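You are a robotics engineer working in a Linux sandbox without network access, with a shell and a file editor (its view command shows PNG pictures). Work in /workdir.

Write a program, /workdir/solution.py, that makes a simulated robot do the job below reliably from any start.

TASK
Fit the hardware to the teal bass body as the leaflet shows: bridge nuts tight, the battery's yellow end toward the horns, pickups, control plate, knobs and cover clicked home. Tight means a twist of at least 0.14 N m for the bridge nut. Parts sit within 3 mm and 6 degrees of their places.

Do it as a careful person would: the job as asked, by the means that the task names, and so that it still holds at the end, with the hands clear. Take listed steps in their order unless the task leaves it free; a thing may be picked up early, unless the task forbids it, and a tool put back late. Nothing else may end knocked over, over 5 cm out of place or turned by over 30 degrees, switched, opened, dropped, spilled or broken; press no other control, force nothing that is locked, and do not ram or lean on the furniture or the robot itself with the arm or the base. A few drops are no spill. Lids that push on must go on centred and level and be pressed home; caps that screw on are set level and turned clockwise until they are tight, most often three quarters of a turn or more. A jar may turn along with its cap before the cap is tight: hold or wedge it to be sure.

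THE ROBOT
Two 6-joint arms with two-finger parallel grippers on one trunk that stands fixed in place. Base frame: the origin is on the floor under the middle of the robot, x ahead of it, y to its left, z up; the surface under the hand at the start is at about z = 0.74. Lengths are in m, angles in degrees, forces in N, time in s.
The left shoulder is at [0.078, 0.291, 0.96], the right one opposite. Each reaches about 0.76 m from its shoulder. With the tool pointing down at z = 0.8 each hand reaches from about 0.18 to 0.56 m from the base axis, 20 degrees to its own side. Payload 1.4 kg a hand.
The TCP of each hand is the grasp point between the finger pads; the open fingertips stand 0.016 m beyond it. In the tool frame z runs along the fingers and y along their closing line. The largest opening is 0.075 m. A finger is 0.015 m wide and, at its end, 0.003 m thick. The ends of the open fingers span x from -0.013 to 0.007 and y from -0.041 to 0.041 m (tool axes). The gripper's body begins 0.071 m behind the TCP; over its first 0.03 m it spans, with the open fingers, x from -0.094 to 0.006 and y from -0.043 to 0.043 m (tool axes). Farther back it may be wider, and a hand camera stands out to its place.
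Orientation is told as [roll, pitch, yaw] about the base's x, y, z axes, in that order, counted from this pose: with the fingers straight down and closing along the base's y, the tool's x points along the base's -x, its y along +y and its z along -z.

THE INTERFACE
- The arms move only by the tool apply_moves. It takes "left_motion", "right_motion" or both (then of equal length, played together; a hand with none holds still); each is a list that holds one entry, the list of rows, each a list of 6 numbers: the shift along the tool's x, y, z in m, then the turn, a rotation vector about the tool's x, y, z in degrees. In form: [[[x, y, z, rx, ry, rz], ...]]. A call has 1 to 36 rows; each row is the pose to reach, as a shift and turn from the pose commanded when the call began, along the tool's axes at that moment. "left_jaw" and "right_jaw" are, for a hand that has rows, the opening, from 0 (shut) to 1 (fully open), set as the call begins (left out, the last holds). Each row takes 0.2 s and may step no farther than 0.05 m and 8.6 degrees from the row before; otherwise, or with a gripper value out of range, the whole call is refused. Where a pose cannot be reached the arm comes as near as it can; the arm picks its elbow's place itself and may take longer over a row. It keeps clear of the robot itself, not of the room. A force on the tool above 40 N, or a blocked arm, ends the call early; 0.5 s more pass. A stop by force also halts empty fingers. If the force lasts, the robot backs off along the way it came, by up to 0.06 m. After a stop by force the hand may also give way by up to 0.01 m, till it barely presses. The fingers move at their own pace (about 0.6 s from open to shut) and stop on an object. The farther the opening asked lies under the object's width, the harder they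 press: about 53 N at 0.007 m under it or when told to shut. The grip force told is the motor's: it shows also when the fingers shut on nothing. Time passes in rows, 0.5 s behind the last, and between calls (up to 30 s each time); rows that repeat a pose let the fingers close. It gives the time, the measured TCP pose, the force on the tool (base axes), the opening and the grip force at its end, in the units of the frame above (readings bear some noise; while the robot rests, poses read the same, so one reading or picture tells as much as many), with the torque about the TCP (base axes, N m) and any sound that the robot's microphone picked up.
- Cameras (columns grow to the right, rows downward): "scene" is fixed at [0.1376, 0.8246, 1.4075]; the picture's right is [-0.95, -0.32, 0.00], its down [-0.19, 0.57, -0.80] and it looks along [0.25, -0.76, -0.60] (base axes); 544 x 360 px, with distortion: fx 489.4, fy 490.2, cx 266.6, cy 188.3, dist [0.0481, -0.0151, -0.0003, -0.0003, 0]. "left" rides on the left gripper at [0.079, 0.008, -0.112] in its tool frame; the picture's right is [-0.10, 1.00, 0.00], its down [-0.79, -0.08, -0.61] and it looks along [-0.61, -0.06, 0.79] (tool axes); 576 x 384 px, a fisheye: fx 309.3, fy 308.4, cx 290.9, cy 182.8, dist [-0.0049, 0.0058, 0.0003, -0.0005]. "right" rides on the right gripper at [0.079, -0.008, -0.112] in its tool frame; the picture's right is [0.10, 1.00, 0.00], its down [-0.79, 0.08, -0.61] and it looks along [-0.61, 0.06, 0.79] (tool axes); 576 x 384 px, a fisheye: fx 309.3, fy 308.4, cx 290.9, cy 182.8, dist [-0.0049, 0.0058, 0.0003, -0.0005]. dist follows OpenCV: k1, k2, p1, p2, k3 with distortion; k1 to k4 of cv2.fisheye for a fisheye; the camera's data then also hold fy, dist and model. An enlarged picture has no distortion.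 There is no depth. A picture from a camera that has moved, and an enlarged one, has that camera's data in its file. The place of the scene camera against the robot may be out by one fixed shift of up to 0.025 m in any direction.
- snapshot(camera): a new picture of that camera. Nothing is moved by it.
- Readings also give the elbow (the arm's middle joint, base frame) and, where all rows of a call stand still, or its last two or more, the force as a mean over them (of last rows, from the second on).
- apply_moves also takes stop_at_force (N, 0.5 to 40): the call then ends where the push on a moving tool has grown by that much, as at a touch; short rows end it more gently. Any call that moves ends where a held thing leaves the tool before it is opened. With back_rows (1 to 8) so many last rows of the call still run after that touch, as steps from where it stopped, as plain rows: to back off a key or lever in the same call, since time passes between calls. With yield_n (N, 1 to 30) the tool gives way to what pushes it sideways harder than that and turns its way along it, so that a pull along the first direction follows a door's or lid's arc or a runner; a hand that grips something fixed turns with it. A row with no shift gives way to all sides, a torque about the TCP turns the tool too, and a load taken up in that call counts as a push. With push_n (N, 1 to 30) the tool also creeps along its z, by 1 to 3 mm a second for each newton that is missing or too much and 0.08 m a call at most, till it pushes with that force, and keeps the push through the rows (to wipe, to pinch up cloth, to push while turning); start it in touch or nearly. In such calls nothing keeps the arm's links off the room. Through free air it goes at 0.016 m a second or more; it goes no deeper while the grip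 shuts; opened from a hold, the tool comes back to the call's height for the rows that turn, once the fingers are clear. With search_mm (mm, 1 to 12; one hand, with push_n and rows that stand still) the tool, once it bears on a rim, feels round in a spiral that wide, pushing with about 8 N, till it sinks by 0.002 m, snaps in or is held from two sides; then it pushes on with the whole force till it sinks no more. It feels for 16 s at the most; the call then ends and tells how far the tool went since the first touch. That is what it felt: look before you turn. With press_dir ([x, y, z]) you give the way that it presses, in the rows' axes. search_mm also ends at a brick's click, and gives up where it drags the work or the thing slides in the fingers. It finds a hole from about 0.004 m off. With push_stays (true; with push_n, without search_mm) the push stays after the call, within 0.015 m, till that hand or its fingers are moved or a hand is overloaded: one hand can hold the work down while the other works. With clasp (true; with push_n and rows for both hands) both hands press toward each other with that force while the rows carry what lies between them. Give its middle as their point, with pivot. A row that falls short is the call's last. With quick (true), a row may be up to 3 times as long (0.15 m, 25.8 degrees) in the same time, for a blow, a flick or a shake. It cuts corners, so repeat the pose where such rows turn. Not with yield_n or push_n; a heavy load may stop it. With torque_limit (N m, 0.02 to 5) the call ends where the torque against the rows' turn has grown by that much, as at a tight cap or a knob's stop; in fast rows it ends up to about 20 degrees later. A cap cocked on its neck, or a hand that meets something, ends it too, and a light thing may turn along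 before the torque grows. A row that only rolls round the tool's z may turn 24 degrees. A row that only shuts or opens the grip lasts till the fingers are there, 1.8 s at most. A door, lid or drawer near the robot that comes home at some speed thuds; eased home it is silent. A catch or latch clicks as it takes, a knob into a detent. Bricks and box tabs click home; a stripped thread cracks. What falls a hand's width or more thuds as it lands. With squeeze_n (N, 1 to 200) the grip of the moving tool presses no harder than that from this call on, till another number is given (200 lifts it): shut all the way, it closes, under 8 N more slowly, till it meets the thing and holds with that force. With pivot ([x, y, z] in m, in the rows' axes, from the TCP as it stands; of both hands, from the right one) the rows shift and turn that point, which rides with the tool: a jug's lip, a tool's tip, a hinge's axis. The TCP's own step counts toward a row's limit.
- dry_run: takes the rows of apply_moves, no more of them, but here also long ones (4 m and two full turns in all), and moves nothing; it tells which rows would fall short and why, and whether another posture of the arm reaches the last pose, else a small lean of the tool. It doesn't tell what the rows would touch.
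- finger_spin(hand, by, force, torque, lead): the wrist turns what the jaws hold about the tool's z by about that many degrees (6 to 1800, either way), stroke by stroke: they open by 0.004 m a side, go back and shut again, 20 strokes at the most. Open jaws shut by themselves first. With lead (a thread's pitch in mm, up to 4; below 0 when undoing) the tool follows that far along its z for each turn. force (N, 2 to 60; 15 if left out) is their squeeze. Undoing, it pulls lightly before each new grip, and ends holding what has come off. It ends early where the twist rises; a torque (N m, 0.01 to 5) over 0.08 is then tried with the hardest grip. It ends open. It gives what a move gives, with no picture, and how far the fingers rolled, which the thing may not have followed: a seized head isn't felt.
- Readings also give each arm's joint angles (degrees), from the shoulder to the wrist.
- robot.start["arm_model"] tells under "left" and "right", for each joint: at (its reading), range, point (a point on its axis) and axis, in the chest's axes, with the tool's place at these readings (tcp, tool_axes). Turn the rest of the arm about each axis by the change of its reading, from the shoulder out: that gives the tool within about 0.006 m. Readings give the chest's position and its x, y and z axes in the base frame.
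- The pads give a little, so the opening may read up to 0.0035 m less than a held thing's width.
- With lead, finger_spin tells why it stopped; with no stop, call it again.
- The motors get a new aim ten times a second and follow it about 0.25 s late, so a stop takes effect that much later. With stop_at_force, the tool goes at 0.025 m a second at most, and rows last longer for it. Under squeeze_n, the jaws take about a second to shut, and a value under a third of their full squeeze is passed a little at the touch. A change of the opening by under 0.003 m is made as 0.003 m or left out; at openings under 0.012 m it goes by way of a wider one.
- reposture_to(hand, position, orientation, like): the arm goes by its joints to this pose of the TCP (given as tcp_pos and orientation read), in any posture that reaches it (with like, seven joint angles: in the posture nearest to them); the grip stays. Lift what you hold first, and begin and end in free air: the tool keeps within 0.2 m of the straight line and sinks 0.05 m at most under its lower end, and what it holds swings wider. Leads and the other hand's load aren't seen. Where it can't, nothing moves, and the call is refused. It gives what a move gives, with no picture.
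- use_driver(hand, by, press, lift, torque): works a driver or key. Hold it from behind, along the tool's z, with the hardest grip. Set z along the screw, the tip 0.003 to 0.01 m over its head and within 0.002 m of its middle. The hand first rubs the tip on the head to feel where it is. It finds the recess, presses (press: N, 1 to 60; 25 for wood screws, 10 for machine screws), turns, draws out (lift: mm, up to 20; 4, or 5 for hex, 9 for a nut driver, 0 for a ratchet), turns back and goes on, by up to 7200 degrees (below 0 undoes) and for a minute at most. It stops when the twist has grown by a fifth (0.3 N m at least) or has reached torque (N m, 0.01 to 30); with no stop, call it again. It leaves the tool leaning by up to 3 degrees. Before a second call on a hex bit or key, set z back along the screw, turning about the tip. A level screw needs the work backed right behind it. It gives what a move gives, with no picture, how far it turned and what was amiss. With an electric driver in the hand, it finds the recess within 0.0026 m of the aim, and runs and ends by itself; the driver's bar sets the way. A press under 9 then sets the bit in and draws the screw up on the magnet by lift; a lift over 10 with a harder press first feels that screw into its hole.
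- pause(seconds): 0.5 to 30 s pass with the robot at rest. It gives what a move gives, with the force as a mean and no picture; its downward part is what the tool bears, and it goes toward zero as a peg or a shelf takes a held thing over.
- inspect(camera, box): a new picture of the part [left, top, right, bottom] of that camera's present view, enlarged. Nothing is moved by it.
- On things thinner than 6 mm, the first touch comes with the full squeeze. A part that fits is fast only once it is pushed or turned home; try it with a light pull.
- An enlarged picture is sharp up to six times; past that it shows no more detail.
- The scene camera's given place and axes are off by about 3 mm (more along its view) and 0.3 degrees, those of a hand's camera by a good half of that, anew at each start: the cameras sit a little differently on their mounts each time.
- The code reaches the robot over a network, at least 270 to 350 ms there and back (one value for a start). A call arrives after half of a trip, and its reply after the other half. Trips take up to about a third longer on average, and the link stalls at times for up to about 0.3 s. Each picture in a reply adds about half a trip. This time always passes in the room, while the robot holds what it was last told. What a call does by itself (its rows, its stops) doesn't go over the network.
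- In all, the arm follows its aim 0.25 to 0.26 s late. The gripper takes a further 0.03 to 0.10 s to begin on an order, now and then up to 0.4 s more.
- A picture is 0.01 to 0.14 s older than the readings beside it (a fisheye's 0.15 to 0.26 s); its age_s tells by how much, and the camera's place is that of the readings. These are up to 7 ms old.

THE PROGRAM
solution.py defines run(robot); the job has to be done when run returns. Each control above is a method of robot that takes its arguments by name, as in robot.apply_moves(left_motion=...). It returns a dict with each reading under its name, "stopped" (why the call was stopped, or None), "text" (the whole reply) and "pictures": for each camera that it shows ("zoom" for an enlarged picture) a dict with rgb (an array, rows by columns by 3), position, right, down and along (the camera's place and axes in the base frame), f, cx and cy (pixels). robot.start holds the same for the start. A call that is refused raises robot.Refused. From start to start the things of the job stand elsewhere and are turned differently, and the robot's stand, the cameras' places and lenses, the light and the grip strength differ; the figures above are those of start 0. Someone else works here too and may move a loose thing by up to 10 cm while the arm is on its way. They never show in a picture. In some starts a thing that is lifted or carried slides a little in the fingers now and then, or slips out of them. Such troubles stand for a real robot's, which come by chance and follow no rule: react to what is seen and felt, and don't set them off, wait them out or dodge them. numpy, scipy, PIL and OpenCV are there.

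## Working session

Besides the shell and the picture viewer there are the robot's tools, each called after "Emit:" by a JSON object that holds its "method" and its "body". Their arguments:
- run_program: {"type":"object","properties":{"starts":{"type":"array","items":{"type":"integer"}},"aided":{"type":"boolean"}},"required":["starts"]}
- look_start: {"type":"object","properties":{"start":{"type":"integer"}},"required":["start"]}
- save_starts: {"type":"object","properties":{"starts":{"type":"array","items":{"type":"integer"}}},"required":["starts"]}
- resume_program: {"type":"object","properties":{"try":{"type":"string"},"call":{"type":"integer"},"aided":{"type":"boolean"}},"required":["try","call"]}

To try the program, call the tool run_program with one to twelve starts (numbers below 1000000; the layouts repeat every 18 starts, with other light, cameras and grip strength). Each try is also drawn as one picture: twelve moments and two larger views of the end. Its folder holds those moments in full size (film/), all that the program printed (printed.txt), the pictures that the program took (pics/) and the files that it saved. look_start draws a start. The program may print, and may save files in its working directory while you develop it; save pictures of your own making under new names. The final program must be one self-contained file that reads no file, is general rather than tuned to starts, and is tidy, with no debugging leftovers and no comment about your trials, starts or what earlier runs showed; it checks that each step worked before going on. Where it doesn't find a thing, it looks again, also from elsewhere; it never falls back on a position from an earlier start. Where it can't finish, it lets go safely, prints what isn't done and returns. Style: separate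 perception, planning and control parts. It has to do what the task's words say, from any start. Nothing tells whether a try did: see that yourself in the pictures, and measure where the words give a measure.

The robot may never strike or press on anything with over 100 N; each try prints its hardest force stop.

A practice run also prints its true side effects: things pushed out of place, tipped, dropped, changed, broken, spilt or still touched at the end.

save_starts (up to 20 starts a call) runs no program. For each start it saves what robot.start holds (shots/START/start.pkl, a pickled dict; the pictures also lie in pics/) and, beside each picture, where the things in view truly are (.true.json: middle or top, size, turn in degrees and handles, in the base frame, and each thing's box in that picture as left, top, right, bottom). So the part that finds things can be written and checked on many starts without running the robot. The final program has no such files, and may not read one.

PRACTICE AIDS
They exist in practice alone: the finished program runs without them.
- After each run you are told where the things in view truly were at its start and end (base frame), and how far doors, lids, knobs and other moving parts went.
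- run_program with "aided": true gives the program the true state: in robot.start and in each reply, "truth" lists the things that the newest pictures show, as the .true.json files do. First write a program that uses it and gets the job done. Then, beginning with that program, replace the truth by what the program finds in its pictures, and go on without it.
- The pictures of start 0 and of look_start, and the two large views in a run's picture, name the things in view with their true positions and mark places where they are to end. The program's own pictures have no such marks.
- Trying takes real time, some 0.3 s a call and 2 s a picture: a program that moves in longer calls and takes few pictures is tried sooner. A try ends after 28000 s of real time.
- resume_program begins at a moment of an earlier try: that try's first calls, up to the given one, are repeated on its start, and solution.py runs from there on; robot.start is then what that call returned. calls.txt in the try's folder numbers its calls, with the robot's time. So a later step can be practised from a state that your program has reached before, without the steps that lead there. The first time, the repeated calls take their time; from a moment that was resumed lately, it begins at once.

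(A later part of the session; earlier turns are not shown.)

```bash
cd /workdir; cat src/76_bench.py src/90_job.py
```

```text
# ======================================================================================
# Control: looking over the workplace
# ======================================================================================

PARKED = np.array([-50.0, -10, 115, 75, 90, 0])


class Bench:
    """What is known of the workplace, and the moves that find it out."""

    def __init__(self, robot):
        self.link = Link(robot)
        self.arms = {hand: Arm(self.link, hand) for hand in HANDS}
        self.rng = np.random.default_rng(0)
        self.body = self.mat = self.bare = None
        self.brink = 0.0
        self.loose, self.fitted, self.last_seen, self.shunned = [], [], {}, []
        self.clutter = Terrain.flat(0).heights

    def settle(self, body, mat):
        """Take over the places of the body and the mat; the fitted parts ride with the body."""
        body = level(body, BODY_TOP)
        for part in self.fitted:
            part.pose = body @ inverse(self.body) @ part.pose
        self.body, self.mat = body, level(mat, MAT_TOP)
        self.bare = Terrain.around(self.mat, self.body, self.brink)

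    def terrain(self, without=(), doubted=0.0):
        """All that is known but these parts, the clutter taken as lower by so much."""
        ground = Terrain(np.maximum(self.bare.heights, self.clutter - doubted), self.shunned)
        return ground.plus([(part.kind.shape, part.pose) for part in self.loose + self.fitted
                            if part not in without])

    def room_for(self, part, doubted):
        """The terrain in which a part is handled; fingers on a saddle pass close by the next."""
        alike = [other for other in self.fitted if other.kind is part.kind is SADDLE]
        return self.terrain([part] + alike, doubted).plus(
            [(SADDLE_CORE, other.pose) for other in alike if other is not part])

    def missing(self, kind, support=0.0):
        return len(kind.seats) - sum(part.kind is kind and part.support > support
                                     for part in self.loose + self.fitted)

    def seated(self, kind, number):
        return next((part for part in self.fitted if part.kind is kind and part.number == number),
                    None)

    def over_seat(self, part):
        """Whether a part is just above the seat that it is meant for."""
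        if part.number is None or self.seated(part.kind, part.number):
            return False
        miss = (part.pose - self.body @ part.kind.seat(part.number))[:3, 3]
        return np.linalg.norm(miss[:2]) < 0.008 and miss[2] < part.kind.entry * MM + 0.02

    def seat(self, part):
        """Note that a part is in its seat."""
        part.pose = self.body @ part.kind.seat(part.number)
        self.fitted.append(part)

    def lose(self, part):
        """Note that a part is no longer where it was thought to be."""
        for parts in (self.loose, self.fitted):
            if part in parts:
                parts.remove(part)
        self.last_seen[part.kind] = part.centre

    def loosen(self, part):
        """Note that a part lies loose about where it was thought to be."""
        self.lose(part)
        self.loose.append(Part(part.kind, part.pose, part.support))

    def use(self, hand, margin=0.012):
        """That arm, with the other one out of its way."""
        for other in self.arms.values():
            if other.hand != hand and np.abs(other.angles - PARKED).max() > 12:
                other.go(self.terrain(), PARKED, margin=margin)
        return self.arms[hand]

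    def set_up(self):
        body = level(self.find_body(), BODY_TOP)
        self.settle(body, guess_mat(body))
        self.calibrate()

    def find_body(self):
        """A first place for the body: from where the hands are, or else by looking around."""
        for arm in self.arms.values():
            fit = sight_body([arm.snapshot()], None, 0, 0)
            if fit:
                return fit.pose
        self.bare = Terrain.flat(TABLE_TOP + 0.12).plus([(PLATFORM, np.eye(4))])
        for hand, reach, inward in product(HANDS, (0.25, 0.33), (45, 10)):
            arm = self.use(hand)
            out = turn(Z, -arm.kinematics.side * inward)
            tool = shift(arm.kinematics.base + 0.03 * Z) @ out @ shift(reach, 0, 0) @ DOWN
            arm.go(self.bare, arm.kinematics.solve(tool), OPEN)
            fit = sight_body([arm.snapshot()], None, 0, 0)
            if fit:
                return fit.pose
        raise Trouble("the bass body is not to be seen")

    def find_body_again(self):
        """Look whether the body still lies where it did."""
        view = self.look_at(self.body[:3, 3], 0.3, distances=(0.27, 0.34)).snapshot()
        fit = sight_body([view], self.body, 6, 2)
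        if fit and gap(fit.pose, self.body)[0] > 0.004:
            self.settle(fit.pose, self.mat)

    def measure_mount(self, arm):
        views = []
        for opening in (0.025, OPEN):
            arm.set_jaw(opening, 4)
            view = arm.enlarge(apply(arm.tool, [(0, y, 0) for y in (-0.04, 0.04)]))
            view.pose, view.blockers = view.local, []
            views.append((view, arm.opening))
        arm.set_mount(fit_mount(views) @ arm.mount)

    def sight_from_afar(self, arm, postures):
        """Look at the body from a posture that is unlike the earlier ones."""
        margin = 0.03 if len(postures) > 1 else 0.05
        targets = apply(self.body, BODY.point[::20])
        q, shown, _ = sight_options(self.bare, arm.kinematics, arm.lens, targets, (0.2, 0.34),
                                    margin, self.rng)
        if not len(q):
            raise Trouble("the body is out of the arm's sight")
        unlike = np.min([np.linalg.norm((q - p) * [0.3, 1, 1, 1, 1, 0.5], axis=1)
                         for p in postures], 0) if postures else 100 - 30 * travel(arm.angles, q)
        arm.go(self.bare, q[np.argmax(unlike * np.minimum(shown.mean(1), 0.75) ** 3)], OPEN, margin)
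        if not postures:
            self.measure_mount(arm)
        postures.append(arm.angles)
        view = arm.snapshot()
        return view, sight_body([view], self.body, *((15, 4) if len(postures) < 3 else (4, 1)))

    def calibrate(self, looks=7):
        """Measure both arms' errors against the body, and find the mat."""
        kinematics = {hand: arm.kinematics for hand, arm in self.arms.items()}
        sightings, views = [], []
        for hand in HANDS:
            arm, postures = self.use(hand, 0.04), []
            for _ in range(looks):
                view, fit = self.sight_from_afar(arm, postures)
                if fit:
                    tool = arm.tool
                    sightings.append(Sighting(hand, arm.joints,
                                              inverse(tool) @ fit.pose, fit.information))
                    views.append((view, inverse(fit.pose) @ view.pose))
                    body, misses = calibrate(kinematics, sightings, self.body)
                    self.settle(body, guess_mat(body))
        for view, against_body in views:
            view.pose = self.body @ against_body
        views = [view for view, _ in views]
        for hand, arm in self.arms.items():
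            own = [view for view in views if view.hand == hand]
            arm.white = mat_colour(own, self.body)
            for view in own:
                view.balance(arm.white)
        mat = fit_mat(views, self.body).pose
        self.brink = find_brink(views, mat, self.body)
        self.settle(self.body, mat)

    def floor(self, top=MAT_TOP):
        """Points up to that level where a part can lie within an arm's reach."""
        places = np.stack(np.mgrid[-0.23:0.36:0.02, -0.52:0.521:0.02, 0:1], -1).reshape(-1, 3)
        points = apply(self.mat, places)
        points[:, 2] = self.bare.height(points) + 0.008
        reach = [np.linalg.norm((points - arm.kinematics.base)[:, :2], axis=1)
                 for arm in self.arms.values()]
        return points[(self.bare.height(points, 0.006) < top + 0.003) & (np.min(reach, 0) < 0.68)
                      & (points[:, 0] > self.brink)]

    def survey(self, points):
        """Views that show these points from near and from above, as far as that can be."""
        terrain, unseen = self.terrain(doubted=1), np.ones(len(points), bool)
        high = Terrain(np.maximum(terrain.heights, BODY_TOP))
        for hand in sorted(HANDS, key=lambda hand: -travel(self.arms[hand].angles, PARKED)):
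            side = self.arms[hand].kinematics.side
            for _ in range(8):
                todo = np.flatnonzero(unseen & (side * points[:, 1] > -0.03))
                if len(todo) < 3:
                    break
                arm = self.arms[hand]
                q, shown, ray = sight_options(terrain, arm.kinematics, arm.lens, points[todo],
                                              (0.22, 0.32), 0.05, self.rng)
                shown &= (np.linalg.norm(ray, axis=2) < 0.4) & (angle(ray, Z) < 50)
                if not len(q) or shown.sum(1).max() < 3:
                    break
                best = np.argmax(shown.sum(1) * (1 - 0.1 * travel(arm.angles, q)))
                self.use(hand).go(high, q[best], OPEN, 0.004)
                unseen[todo[shown[best]]] = False
                yield arm.snapshot()

    def look_at(self, point, size, earlier=(), axis=Z, distances=(0.19, 0.25)):
        """Bring a camera near a point: away from the earlier views, and facing along the axis."""
        terrain = self.terrain(doubted=0.015)
        high = Terrain(np.maximum(terrain.heights, BODY_TOP))
        targets = point + np.array(list(product((0, -1, 1), (0, -1, 1), [0]))) * size / 3
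        targets[:, 2] = np.clip(terrain.height(targets), point[2] + 0.004, point[2] + 0.05)

        def remoteness(arm):
            parked = np.abs(arm.angles - PARKED).max() < 12
            return np.linalg.norm((point - arm.kinematics.base)[:2]) + 0.08 * parked

        for (margin, count, least), arm in product(((0.035, 2500, 6), (0.02, 25000, 1)),
                                                   sorted(self.arms.values(), key=remoteness)):
            q, shown, ray = sight_options(terrain, arm.kinematics, arm.lens, targets, distances,
                                          margin, self.rng, count)
            if (shown[:, 0] & (shown.mean(1) > 0.3 + least / 15)).sum() >= least:
                ray = unit(ray[:, 0])
                unlike = np.min([angle(ray, view.eye - point) for view in earlier]
                                + [np.full(len(q), 50)], 0)
                worth = (8 * shown.mean(1) + 2 * shown[:, 0] - 0.3 * travel(arm.angles, q)
                         - np.abs(angle(ray, Z) - 28) / 30 + unlike / 25
                         + 2 * np.minimum(np.abs(ray @ axis), 0.5))
                self.use(arm.hand).go(high, q[worth.argmax()], OPEN, 0.004)
                return arm
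        raise Trouble("no camera can look there")

    def grounds(self, view, points):
        """The view spread over the levels on which these points lie."""
        high = points[:, 2] > BODY_TOP
        return ([Ground(view, self.mat, self.body, self.brink)] if not high.all() else []) + (
            [BodyTop(view, self.body)] if high.any() else [])

    def find_parts(self, points, kinds=LEAFLET_ORDER, support=0.5):
        """Look over these points, and then closely at each patch that may be a missing part."""
        blobs = [blob for view in self.survey(points) for ground in self.grounds(view, points)
                 for blob in ground.blobs(self.loose + self.fitted)]

        def order(blob):
            outside = -within_mat(apply(inverse(self.mat), blob.point)) - blob.length / 2
            return np.ceil(max(outside, 0) / 0.02), blob.point[1] > 0, blob.cut, -blob.length

        seen = []
        for blob in sorted(blobs, key=order):
            known = any(part.covers(blob.point[None], 0.011) for part in self.loose)
            again = any(np.linalg.norm(blob.point - other.point) < 0.012
                        and blob.length < 1.5 * other.length for other in seen)
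            wanted = any(kind in kinds and self.missing(kind, support) > 0 for kind in blob.kinds())
            near = np.linalg.norm(points - blob.point, axis=1).min() < 0.05 + blob.length / 2
            if wanted and near and not (known and blob.length < 0.14 or again):
                seen.append(blob)
                with suppress(Trouble):
                    self.examine(blob)

    def seek(self, kind):
        """A loose part of this kind; a missing one is sought near its last place, then all over."""
        floor = self.floor(BODY_TOP)
        away = np.linalg.norm((floor - self.last_seen.get(kind, np.inf))[:, :2], axis=1)
        for points in (floor[away < 0.13], floor, None):
            parts = [part for part in self.loose if part.kind is kind]
            if parts:
                return min(parts, key=lambda part: (not part.studied, angle(part.pose[:3, 2], Z)))
            if points is not None and len(points):
                self.find_parts(points, [kind], 0.0)
        raise Missing(f"a {kind.name} is not to be found")

    def examine(self, blob):
        """Note the parts that an enlarged picture shows where this patch was."""
        half = max(blob.length / 2, 0.025) + 0.03
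        view = self.look_at(blob.point, blob.length).enlarge(blob.point[None], half)
        (ground,), tried, found = self.grounds(view, blob.point[None]), [], []
        while True:
            terrain = self.terrain(doubted=1)
            patches = [patch for patch in ground.blobs(self.loose + self.fitted)
                       if np.linalg.norm(patch.point - blob.point) < half - 0.015]
            for patch in patches:
                for kind in patch.kinds():
                    if not any(kind is other and np.linalg.norm(patch.point - point) < 0.006
                               for other, point in tried):
                        tried.append((kind, patch.point))
                        found.append(recognise(kind, [view], patch.point, patch.span(kind),
                                               terrain))
            found = [finding for finding in found if finding.credible and not any(
                part.covers(finding.core, 0.0) for part in self.loose + self.fitted)]
            if not found:
                return
            best = max(found, key=lambda finding: finding.evidence)
            found.remove(best)
            astray = max(-within_mat(apply(inverse(self.mat), best.pose[:3, 3])) - 0.03, 0)
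            self.loose.append(Part(best.kind, grounded(best.kind, best.pose),
                                   max(best.support - 2 * astray, 0.1)))
            if self.missing(best.kind) < 0:
                self.loose.remove(min((part for part in self.loose if part.kind is best.kind),
                                      key=lambda part: part.support))

    def study(self, part):
        """Look at a part from several sides; note how it lies and what stands around it."""
        kind, zooms, wides, terrain = part.kind, [], [], self.terrain([part], 1)
        while len(zooms) < 4:
            arm = self.look_at(part.centre, kind.size, zooms, part.pose[:3, 2])
            zooms.append(arm.enlarge(part.centre[None], 0.6 * kind.size + 0.019))
            wides.append(arm.snapshot())
            if len(zooms) > 1:
                found = recognise(kind, zooms[-3:], part.centre, max(0.01, kind.size / 4), terrain)
                plain = (gap(flattened(kind, found.pose), np.eye(4))[1] < 4
                         and within_mat(apply(inverse(self.mat), part.hull)).min() > 0.02)
                if found.sureness > 0.5 and (len(zooms) > 2 or found.credible and plain):
                    break
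        if not found.credible:
            self.lose(part)
            raise Trouble(f"the {kind.name} is not where it was")
        part.pose, part.studied = grounded(kind, found.pose), True
        for view, pose in zip(wides[-3:], found.poses):
            view.pose = shift(part.centre - apply(pose, kind.middle)) @ view.pose
        self.map_clutter(part.centre, wides[-3:])

    def map_clutter(self, centre, views, half=0.11):
        grid = Terrain.GRID
        window = tuple(slice(*ends) for ends in zip(grid.index(centre - half),
                                                    grid.index(centre + half)))
        places = grid.points(0)[window]
        grounds = [Ground(view, self.mat, self.body, self.brink) for view in views]
        heights = carve(grounds, self.loose, places)
        shaded = self.bare.height(places, 0.03) > MAT_TOP + 0.02
        self.clutter[window] = np.where(shaded, 0, heights)




# ======================================================================================
# The job
# ======================================================================================

class Job:
    """The steps of the leaflet, each tried again after a mishap."""

    def __init__(self, robot):
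        self.bench = Bench(robot)
        self.fitter = Fitter(self.bench)

    def persist(self, step, *arguments, patience=15):
        """Do a step; after a mishap clear the hands, look at the body and try again."""
        self.bench.shunned.clear()
        while True:
            try:
                return step(*arguments)
            except Trouble as trouble:
                patience -= 5 if isinstance(trouble, Missing) else 1
                if self.bench.body is not None:
                    self.fitter.recover()
                if patience <= 0:
                    raise
                print(f"Trying again: {trouble}.")
                if self.bench.body is not None:
                    with suppress(Trouble):
                        self.bench.find_body_again()

    def open_seats(self, kind):
        """The seats with no part home in them, from the robot outward as the fingers slant so."""
        bench = self.bench
        done = [part.number for part in bench.fitted if part.kind is kind and part.home]
        return sorted(set(range(len(kind.seats))) - set(done),
                      key=lambda number: (bench.body @ kind.seat(number))[0, 3])

    def prepare(self):
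        self.persist(self.bench.set_up)
        self.persist(self.bench.find_parts, self.bench.floor())

    def check_saddles(self):
        """The saddles only stand in their pockets: see that each still does, or put it back."""
        for _ in range(3):
            before = list(self.bench.fitted)
            for number in range(len(SADDLE.seats)):
                self.persist(self.fitter.fit, SADDLE, number)
            if self.bench.fitted == before:
                break

    def assemble(self):
        for kind in LEAFLET_ORDER:
            while self.open_seats(kind):
                self.persist(self.fitter.fit, kind, self.open_seats(kind)[0])
            if kind in (SADDLE, LEAFLET_ORDER[-1]):
                self.check_saddles()

    def undone(self):
        """The names of the parts that are not known to be home."""
        if self.bench.body is None:
            return [kind.name for kind in LEAFLET_ORDER for _ in kind.seats]
        return [kind.name for kind in LEAFLET_ORDER for _ in self.open_seats(kind)]

    def withdraw(self):
        """Take both hands away from the work."""
        if self.bench.body is not None:
            for arm in self.bench.arms.values():
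                with suppress(Trouble):
                    arm.go(self.bench.terrain(), PARKED)


def run(robot):
    job = Job(robot)
    try:
        job.prepare()
        job.assemble()
    except Trouble as trouble:
        print(f"Stopped: {trouble}.")
    job.withdraw()
    undone = job.undone()
    print("Not done: " + ", ".join(undone) + "." if undone else "All hardware is fitted.")
```

```bash
cd /workdir; cat src/57_spot.py src/60_terrain.py
```

```text
# ======================================================================================
# Perception: what lies on the mat and the table
# ======================================================================================

def disc(diameter):
    return cv2.getStructuringElement(cv2.MORPH_ELLIPSE, (diameter, diameter))


def tidy(mask, closing, opening):
    """A mask with its gaps and holes filled and its thin streaks taken off."""
    mask = cv2.morphologyEx(mask.astype(np.uint8), cv2.MORPH_CLOSE, disc(closing))
    for outline in cv2.findContours(mask, cv2.RETR_EXTERNAL, cv2.CHAIN_APPROX_SIMPLE)[0]:
        if cv2.contourArea(outline) < 6000:
            cv2.fillPoly(mask, [outline], 1)
    return cv2.morphologyEx(mask, cv2.MORPH_OPEN, disc(opening))


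def silhouettes(view, placed, grown):
    """The pixels that these shapes cover, grown by so many m."""
    mask = np.zeros(view.rgb.shape[:2], np.uint8)
    for shape, pose in placed:
        for solid in shape.solids:
            corners = apply(pose, solid.corners)
            corners = corners[angle(corners - view.eye, view.pose[:3, 2]) < 75]
            if len(corners):
                hull = cv2.convexHull(view.project(corners).clip(-3000, 3000).astype(np.int32))
                rim = 2 * (grown + solid.radius) * view.scale(corners.mean(0))
                cv2.fillPoly(mask, [hull], 1)
                cv2.polylines(mask, [hull], True, 1, int(np.clip(rim, 1, 60)))
    return mask


def within_mat(points):
    """How far these points of the mat's frame lie within its rim."""
    return np.minimum(0.2585 - np.abs(points[..., 0] - 0.1035), 0.3855 - np.abs(points[..., 1]))


def coloured(warm, green):
    """Where these tones are yellow, and where they are blue."""
    return (green > 0.2) & (warm > 0.55), (green < -0.07) & (warm < -0.3)


class Ground:
    """A view spread over the mat and the table beside it, in cells of the mat's frame."""

    CELL = 0.001
    PLACES = np.stack(np.mgrid[-0.25:0.44:CELL, -0.62:0.62:CELL, 0:1], -1)[:, :, 0].astype("f")

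    def __init__(self, view, mat, body, brink):
        self.view, self.mat, self.level = view, mat, MAT_TOP
        eye = apply(inverse(mat), view.eye)
        reach = min(0.45, 1.8 * eye[2])
        near = np.linalg.norm(self.PLACES[::4, ::4] - eye, axis=2) < reach
        rows, columns = (np.flatnonzero(near.any(k)) * 4 for k in (1, 0))
        local = self.PLACES[rows[0]:rows[-1] + 1, columns[0]:columns[-1] + 1]
        self.corner, self.points = local[0, 0], apply(mat, local)
        self.pixels = view.project(self.points)
        covered = np.zeros(view.rgb.shape[:2], np.uint8)
        for height in (0, -20, -40):
            outline = view.project(apply(body, layers(BODY_OUTLINE, height) * MM))
            outline = [outline.clip(-3000, 3000).astype(np.int32)]
            cv2.fillPoly(covered, outline, 1)
            cv2.polylines(covered, outline, True, 1, int(0.018 * view.scale(body[:3, 3])))
        coarse = local[::4, ::4].reshape(-1, 3)
        hidden = (LEAFLET.hides(eye, coarse, 0.008)
                  | PLATFORM.hides(view.eye, apply(mat, coarse), 0.006))
        hidden = np.kron(hidden.reshape(local[::4, ::4].shape[:2]), np.ones((4, 4), bool))
        ahead = self.points[..., 0]
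        self.inland = ahead + (ahead - view.eye[0]) * (MAT_TOP - TABLE_TOP) / eye[2] - brink
        self.shown = ((self.spread(view.clear() & (covered == 0)) > 0.99) & (self.inland > -0.003)
                      & ((self.pixels > 3) & (self.pixels < view.size - 4)).all(-1)
                      & (np.linalg.norm(local - eye, axis=2) < reach)
                      & ~hidden[:ahead.shape[0], :ahead.shape[1]])
        self.sort_colours(within_mat(local))

    def sort_colours(self, inside):
        """Mark the cells by what they show; inside is how far each lies within the mat."""
        octave = int(np.clip(np.log2(self.view.focal[0] / 300), 0, 2))
        light, warm, green = tones(self.view, self.points, octave)
        slope = np.hypot(*np.gradient(light))
        grey = (np.abs(warm) < 0.13) & (np.abs(green) < 0.04)
        wood = (np.abs(warm - 0.45) < 0.2) & (green > 0.01) & (green < 0.14)
        light = light - self.usual(light, np.where(inside > 0, grey, wood) & self.shown)
        rim = (np.abs(inside) < 0.014) & (warm > 0) & (warm < 0.7) & (np.abs(green - 0.05) < 0.08)
        self.bare = (np.where(inside > 0, grey, wood) | rim) & (light > -1) & (light < 0.4)
        self.yellow, self.blue = coloured(warm, green)
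        hue = np.abs(green + 0.02 - 0.2 * warm)
        unlike = ((light < -0.45) | (light > 0.3) | (warm < -0.09)
                  | (inside < -0.008) & (warm < 0.24))
        self.pale = ((hue < 0.07) & (np.abs(warm) < 0.3) & unlike
                     | (hue < 0.1) & (warm < 0.8) & (light < -0.9)
                     | (slope > 0.07) & (inside > 0.008))
        self.pale &= (cv2.dilate(self.blue.astype(np.uint8), disc(5)) == 0) & ~self.yellow

    def spread(self, image):
        return sample(image.astype(np.float32), self.pixels)

    def behind(self, cells, points):
        """What these cells hold where the view sees the points."""
        eye = self.view.eye
        flat = eye + (points - eye) * (MAT_TOP - eye[2]) / (points[..., 2:] - eye[2])
        index = (apply(inverse(self.mat), flat) - self.corner)[..., 1::-1] / self.CELL
        return sample(np.pad(cells.astype(np.uint8), 1), index + 1) > 0

    @staticmethod
    def usual(light, plain):
        """The brightness of the bare ground about each cell."""
        if not plain.any():
            return light
        small, weight = light[::6, ::6], plain[::6, ::6].astype(np.float32)
        usual = np.full_like(small, np.median(light[plain]))
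        for width in (20, 10, 6):
            trust = weight * np.exp(-((small - usual) / 0.3) ** 2) + 1e-3
            usual += (cv2.GaussianBlur(trust * (small - usual) * weight, (0, 0), width)
                      / (cv2.GaussianBlur(trust, (0, 0), width) + 0.02))
        return cv2.resize(usual, light.shape[::-1])

    def without(self, known, grown):
        """The cells in view that none of the known parts covers."""
        covered = silhouettes(self.view, [(part.kind.shape, part.pose) for part in known], grown)
        return self.shown & (self.spread(covered) < 0.5)

    def blobs(self, known):
        """Patches that may be parts, other than the known ones; the largest come first."""
        free = self.without(known, 0.005)
        cut = cv2.dilate((~self.shown).astype(np.uint8), disc(5)) > 0
        found = []
        for colour, mask in (("blue", tidy(self.blue & free, 3, 11)),
                             ("yellow", tidy(self.yellow & free, 5, 7)),
                             ("pale", tidy(self.pale & free, 7, 9)),
                             ("broken", tidy(self.pale & free, 15, 11))):
            count, labels = cv2.connectedComponents(mask)
            for own in (labels == k for k in range(1, count)):
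                middle, sides, _ = cv2.minAreaRect(self.points[own][:, :2].astype(np.float32))
                ray = np.r_[middle, self.level] - self.view.eye
                found.append(Blob(colour, self.view.eye + ray * (1 + 0.008 / ray[2]), max(sides),
                                  cut[own].any()))
        return sorted((blob for blob in found if blob.kinds()), key=lambda blob: -blob.length)


class BodyTop(Ground):
    """A view spread over the top of the body, where a part may have come to lie."""

    def __init__(self, view, body):
        local = np.stack(np.mgrid[-0.22:0.22:self.CELL, -0.16:0.14:self.CELL, 0:1], -1)[:, :, 0]
        self.view, self.level, self.points = view, BODY_TOP, apply(body, local)
        self.pixels = view.project(self.points)
        top = np.zeros(local.shape[:2], np.uint8)
        for outline, value in ((BODY_OUTLINE, 1), (NECK_POCKET, 0), *((c, 0) for c in CAVITIES)):
            cells = (outline * MM - local[0, 0, :2]) / self.CELL
            cv2.fillPoly(top, [cells[:, ::-1].astype(np.int32)], value)
        covered = silhouettes(view, [(Shape([solid]), body) for solid in BODY.solids], 0.002)
        self.shown = ((self.spread(view.clear() & (covered == 0)) > 0.99) & (top > 0)
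                      & ((self.pixels > 3) & (self.pixels < view.size - 4)).all(-1))
        self.yellow, self.blue = coloured(*tones(view, self.points)[1:])
        self.pale = (self.spread(teal(view)) < 0.5) & ~self.yellow & ~self.blue


@dataclass(eq=False)
class Blob:
    """A patch of one sort in a view; it may be cut off by what hides the rest."""
    sort: str
    point: np.ndarray
    length: float
    cut: bool

    SIZES = {"blue": [(BATTERY, 14, 65)], "yellow": [(SADDLE, 7, 40)],
             "broken": [(COVER, 40, 200), (WIDE_PICKUP, 60, 260), (SLIM_PICKUP, 60, 260),
                        (BRIDGE, 60, 260), (PLATE, 60, 260)]}
    SIZES["pale"] = [(SADDLE, 12, 45), (NUT, 12, 70), (KNOB, 12, 70)] + SIZES["broken"]

    def kinds(self):
        """The sorts of hardware that could make such a patch."""
        return [kind for kind, low, high in self.SIZES[self.sort]
                if low * (0.6 if self.cut else 1) < self.length / MM < high]

    def span(self, kind):
        """How far from the patch's middle such a part's middle may lie."""
        return np.clip(abs(self.length - 0.85 * kind.size) / 2 + 0.008, 0.008, 0.06)


def carve(grounds, known, places):
    """How high unknown things stand at these places: the room that no view shows to be empty."""
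    levels = TABLE_TOP + np.arange(3, 34, 3) * MM
    points = places[..., None, :] * [1, 1, 0] + levels[:, None] * Z
    taken = empty = False
    for ground in grounds:
        free = ground.without(known, 0.003) & (ground.inland > 0.006)
        filled = cv2.morphologyEx((free & ~ground.bare).astype(np.uint8), cv2.MORPH_OPEN, disc(3))
        filled = cv2.morphologyEx(filled, cv2.MORPH_CLOSE, disc(7)) > 0
        taken = taken | ground.behind(free & filled, points)
        empty = empty | ground.behind(free & ~filled, points)
    return np.where(taken & ~empty, levels, 0).max(-1)
# ======================================================================================
# Planning: room for the arm
# ======================================================================================

def from_platform(points):
    """How far each point is from the robot's platform."""
    box = PLATFORM.solids[0].corners
    return np.linalg.norm(points - np.clip(points, box.min(0), box.max(0)), axis=-1)


def near_overhang(points, radius):
    """Which points are within that radius of the platform's front, which overhangs the table."""
    near = np.abs(points[..., 0] - PLATFORM_FRONT + 0.01) < 0.01 + radius
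    near[near] = from_platform(points[near]) < radius
    return near


class Terrain:
    """The height of what stands in each cell of the workplace, and tool poses that fared ill."""

    GRID = Grid(0.002)

    def __init__(self, heights, shunned=()):
        self.heights, self.shunned, self.cache = heights, shunned, {}

    @classmethod
    def flat(cls, height):
        return cls(np.full(cls.GRID.shape, height, np.float32))

    @classmethod
    def around(cls, mat, body, brink):
        """The table, the mat, the leaflet, the robot's platform and the bare body."""
        ground = cls.flat(TABLE_TOP).plus([(MAT, mat), (LEAFLET, mat), (SURROUNDINGS, mat),
                                           (PLATFORM_CORE, np.eye(4))])
        off_table = cls.GRID.points(0)[..., 0] < brink - 0.004
        ground.heights[off_table & (ground.heights < MAT_TOP)] = 0.6
        along = unit(np.gradient(BODY_OUTLINE, axis=0))
        outline = BODY_OUTLINE + BODY_FILLET * along[:, ::-1] * [1, -1]
        for points, depth in [(outline, 0)] + [(c, 0.01) for c in CAVITIES + [NECK_POCKET]]:
            cls.GRID.fill(ground.heights, apply(body, layers(points, 0) * MM), body[2, 3] - depth)
        return ground.plus([(BODY, body)])

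    def plus(self, placed):
        """This terrain with some shapes standing in it."""
        heights, grid = self.heights.copy(), self.GRID
        for shape, pose in placed:
            for solid in shape.solids:
                corners, pad = apply(pose, solid.corners), solid.radius + grid.cell
                (x0, y0), (x1, y1) = (grid.index(p) for p in (corners.min(0) - pad,
                                                              corners.max(0) + pad))
                places = grid.place(np.stack(np.mgrid[x0:x1 + 1, y0:y1 + 1], -1))
                planes = solid.planes @ inverse(pose)
                rise = np.where(np.abs(planes[:, 2]) < 1e-6, 1e-6, planes[:, 2])
                spare = 0.4 * grid.cell * np.linalg.norm(planes[:, :2], axis=1)
                levels = (spare - planes[:, 3] - places @ planes[:, :2].T) / rise
                top = np.where(rise > 0, levels, np.inf).min(-1)
                inside = top >= np.where(rise < 0, levels, -np.inf).max(-1)
                patch = heights[x0:x1 + 1, y0:y1 + 1]
                patch[inside] = np.maximum(patch, top)[inside]
        return Terrain(heights, self.shunned)

    def height(self, points, radius=0.0):
        """The greatest height within that radius of each point."""
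        cells = round(radius / self.GRID.cell)
        if cells not in self.cache:
            pool = 1 if cells < 5 else 2 if cells < 12 else 4
            heights = cv2.dilate(self.heights, np.ones((pool, pool), np.uint8), anchor=(0, 0))
            disc = cv2.getStructuringElement(cv2.MORPH_ELLIPSE, (2 * (cells // pool) + 1,) * 2)
            self.cache[cells] = (Grid(pool * self.GRID.cell),
                                 cv2.dilate(heights[::pool, ::pool], disc))
        grid, heights = self.cache[cells]
        return heights[grid.index(points)]

    def clears(self, points, radius, rise=None):
        """Whether all points of each set keep that far from the terrain, sideways and upward."""
        above = points[..., 2] - self.height(points, radius) > (radius if rise is None else rise)
        return (above & ~near_overhang(points, radius)).all(-1)

    def hides(self, eyes, points, margin=0.0):
        """Whether the terrain stands in the way from an eye to a point; tall things count wider."""
        share = np.linspace(0.17, 0.95, 26)[:, None] ** 2
        way = points[..., None, :] + (eyes - points)[..., None, :] * share
        wide = self.height(way, 0.006)
        heights = np.where(wide > BODY_TOP + 0.05, wide, self.height(way))
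        return ((way[..., 2] < heights + margin - 0.002) | near_overhang(way, 0.005)).any(-1)

    def level_room(self, height):
        """For each cell, how far the ground around it stays level at that height."""
        even = (np.abs(self.heights - height) < 0.001).astype(np.uint8)
        return cv2.distanceTransform(even, cv2.DIST_L2, 5) * self.GRID.cell


def dotted(corners, spacing):
    """Points along a line through these corners (mm)."""
    return MM * np.vstack([np.linspace(a, b, 2 + int(np.linalg.norm(np.subtract(b, a)) / spacing))
                           for a, b in zip(corners, corners[1:])])


FINGER_END = np.vstack([dotted([(7, top, -10), (7, tip, 16), (-7, tip, 16), (-25, top, -10)], 4)
                        for tip, top in ((0, 0), (2.4, 6.8))]
                       + [dotted([(0, 3, 12), (-9, 6.8, -10)], 5)])
FINGER_ROOT = np.vstack([dotted([(7, y2, -60), (7, y1, -27), (7, y0, -12), (-27, y0, -12),
                                 (-41, y1, -27), (-70, y2, -41), (-95, y2, -44)], 9)
                         for y0, y1, y2 in ((0, 1, 3), (7, 13.5, 24))])
HAND_BLOCK = np.vstack([dotted([(7, 45, z), (7, -45, z), (-95, -45, z), (-95, 45, z), (7, 45, z)],
                               14) for z in (-60, -82)])
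CAMERA_STALK = dotted([(85, 0, -121), (0, 0, -125)], 20)
HAND_MOTOR = dotted([(-44, 0, -105), (-44, 0, -180)], 25)
FINGER_GUARD = dotted([(7, 2, 14), (7, 5, -10), (6, 25, -55), (6, 25, -70), (-92, 25, -70),
                       (-92, 25, -55), (-25, 5, -10), (-7, 2, 14)], 6)
CAMERA_GUARD = apply(shift(0.085, 0, -0.125) @ turn(Y, -37.6),
                     np.array(list(product((-1, 0, 1), repeat=3))) * (15, 9, 11) * MM)


def finger_points(tools, points, opening):
    half = np.asarray(opening, float).reshape(-1, 1, 1) / 2 * tools[:, None, :3, 1]
    return np.concatenate([apply(tools, points) + half,
                           apply(tools, points * [1, -1, 1]) - half], 1)


def hand_fits(terrain, tools, opening, margin=0.0):
    """Whether the hand is clear at each of these poses; the fingertips may come very near."""
    opening = np.broadcast_to(opening, len(tools))
    fits = np.ones(len(tools), bool)
    for points, on_finger, radius, rise in (
            (CAMERA_STALK, False, 0.02, 0.02), (HAND_MOTOR, False, 0.038, 0.035),
            (FINGER_END, True, 0.002, 0.0012), (FINGER_ROOT, True, 0.006, 0.004),
            (HAND_BLOCK, False, 0.008, 0.006)):
        placed = (finger_points(tools[fits], points, opening[fits]) if on_finger
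                  else apply(tools[fits], points))
        fits[fits] = terrain.clears(placed, radius + margin, rise + margin)
    return fits


def allowed(arm, q, opening, margin=0.0):
    """Whether the robot, which goes by its readings, lets the hand so near to its own body."""
    tools = arm.ideal.forward(arm.reading(q))
    hand = np.concatenate([finger_points(tools, FINGER_GUARD, np.maximum(opening, 0.034)),
                           apply(tools, CAMERA_GUARD + 0.008 * arm.side * Y)], 1)
    aside, above = np.linalg.norm((hand - arm.base)[..., :2], axis=2), hand[..., 2] - 1.0
    from_column = np.hypot((aside - 0.068).clip(0), above.clip(0))
    return np.minimum(from_platform(hand), from_column).min(1) > 0.005 + margin


def arm_fits(terrain, arm, q, opening, margin=0.0, load=None, slack=2):
    """Whether the arm can stand at each of these true angles, clear of everything."""
    fits = arm.slack(q) > slack
    elbow, wrist, palm, tools = arm.links(q[fits])
    share = np.linspace(0, 1, 6)[:, None]
    fore = wrist[:, None, :3, 3] * (1 - share) + elbow[:, None, :3, 3] * share
    motor = apply(palm, np.array([(-0.065, 0, 0), (-0.03, 0, 0), (0, 0, -0.035)]))
    free = terrain.clears(np.concatenate([fore, motor], 1), 0.038 + margin)
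    upper = elbow[:, None, :3, 3] * share + arm.base * (1 - share)
    outliers = apply(tools, np.array([CAMERA_STALK[0], (0, 0, 0), (-0.09, 0, -0.06)]))
    free &= np.linalg.norm(upper[:, :, None] - outliers[:, None], axis=-1).min((1, 2)) > 0.08
    if load is not None:
        free &= terrain.clears(apply(tools, load), 0.004 + margin, margin)
    opening = np.broadcast_to(opening, len(q))
    free[free] = hand_fits(terrain, tools[free], opening[fits][free], margin)
    fits[fits] = free
    fits[fits] = allowed(arm, q[fits], opening[fits], min(margin / 3, 0.004))
    return fits


def can_press(arm, tools, points, force=27):
    """Whether the robot would let its arm aim far enough beyond each pose to press that hard."""
    q = arm.pressing(tools, points, force)
    return (arm.slack(q) > 2) & allowed(arm, q, 0.04, 0.002)


def between(first, last, step=2.0):
    return np.linspace(first, last, 2 + int(np.abs(last - first).max() / step))


def plan_route(terrain, arm, start, goal, opening, load=None, margin=0.012):
    """Angles by which the arm passes from start to goal; near a tight end it may come closer."""
    def fits(q, margin):
        return arm_fits(terrain, arm, q, opening, margin, load, -9).all()

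    ends = np.array([start, goal])
    rooms = [next((room for room in (margin, margin / 2) if fits(end[None], room)), 0)
             for end in ends]

    def free(first, last):
        q = between(first, last, 1.2)
        away = np.abs(q - ends[:, None]).max(2)
        nearest, away = away.argmin(0), away.min(0)
        return fits(q[away > 8], margin) and all(
            fits(q[(nearest == k) & (away <= 8) & (away > (0 if room else 2))], 0.6 * room)
            for k, room in enumerate(rooms))

    if free(start, goal):
        return [start, goal]
    rng = np.random.default_rng(0)
    stops = []
    for end, q in zip(arm.forward(ends), ends):
        inward = unit((arm.base - end[:3, 3]) * [1, 1, 0])
        moves = np.array([up * Z + back * inward for up in (0.03, 0.06, 0.1, 0.15)
                          for back in (0, 0.05, -0.05)])
        moves = np.vstack([moves, -np.outer((0.04, 0.08), end[:3, 2])])
        raised = arm.solve(shift(moves) @ end)
        stops.append([q] + [r for r in raised[arm_fits(terrain, arm, raised, opening, margin, load)]
                            if free(q, r)])
    ways = [[start, a, b, goal] for a in stops[0] for b in stops[1]]
    for spread in (0, 15, 30):
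        if spread:
            ways = [[start, a, (a + b) / 2 + rng.normal([0, -10, 0, 0, 0, 0], spread), b, goal]
                    for a, b in ([some[rng.integers(len(some))] for some in stops]
                                 for _ in range(120))]
        for way in sorted(ways, key=lambda way: np.linalg.norm(np.diff(way, axis=0), axis=1).sum()):
            if all(free(a, b) for a, b in zip(way[1:-2], way[2:-1])):
                return way
    return None


def travel(first, last):
    return np.abs((last - first) * [1, 1, 1, 0.7, 0.7, 0.4]).max(-1) / 100


def in_sight(terrain, arm, lens, q, targets):
    """Which targets the open hand's camera shows at each of these angles, and the rays to it.

    The lens is a view of that camera, placed in the tool's frame.
    """
    tools = arm.forward(q)
    pixels = lens.project(apply(inverse(tools), targets))
    shown = ((pixels > 12) & (pixels < lens.size - 12)).all(-1)
    column, row = np.clip(pixels, 0, lens.size - 1).astype(int).transpose(2, 0, 1)
    eyes = apply(tools, lens.eye[None])
    return shown & lens.clear()[row, column] & ~terrain.hides(eyes, targets[None]), eyes - targets


def sight_options(terrain, arm, lens, targets, distances, margin, rng, count=2500):
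    """Random postures that aim the hand's camera at the targets, and what each shows of them."""
    aims = targets[rng.integers(len(targets), size=(3, count))].mean(0)
    lean = turn(Z, rng.uniform(0, 360, count)) @ turn(X, 50 * np.sqrt(rng.random(count)))
    aside = turn(Y, rng.normal(0, 8, count)) @ turn(X, rng.uniform(-20, -6, count))
    cameras = (shift(aims) @ lean @ shift(0, 0, rng.uniform(*distances, count)) @ DOWN
               @ turn(Z, rng.uniform(0, 360, count)) @ aside)
    q = arm.solve(cameras @ inverse(lens.pose))
    q = q[(arm.slack(q) > 6) & arm_fits(terrain, arm, q, OPEN, margin)][:400]
    return q, *in_sight(terrain, arm, lens, q, targets)


def vantage(terrain, arm, lens, q, targets, rng):
    """If the targets are hidden at these angles, the nearest ones at which they show."""
    if terrain.hides(apply(arm.forward(q), lens.eye), targets).mean() < 0.2:
        return None
    tries = q + rng.normal(size=(8000, 6)) * rng.uniform(2, 20, (8000, 1))
    tries = tries[(arm.slack(tries) > 4) & arm_fits(terrain, arm, tries, OPEN, 0.012)]
    shown, rays = in_sight(terrain, arm, lens, tries, targets)
    costs = (np.linalg.norm(tries - q, axis=1) + 150 * (1 - shown.mean(1))
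             + 200 * np.linalg.norm(rays[:, 0], axis=1))
    return tries[costs.argmin()] if len(tries) else None
```

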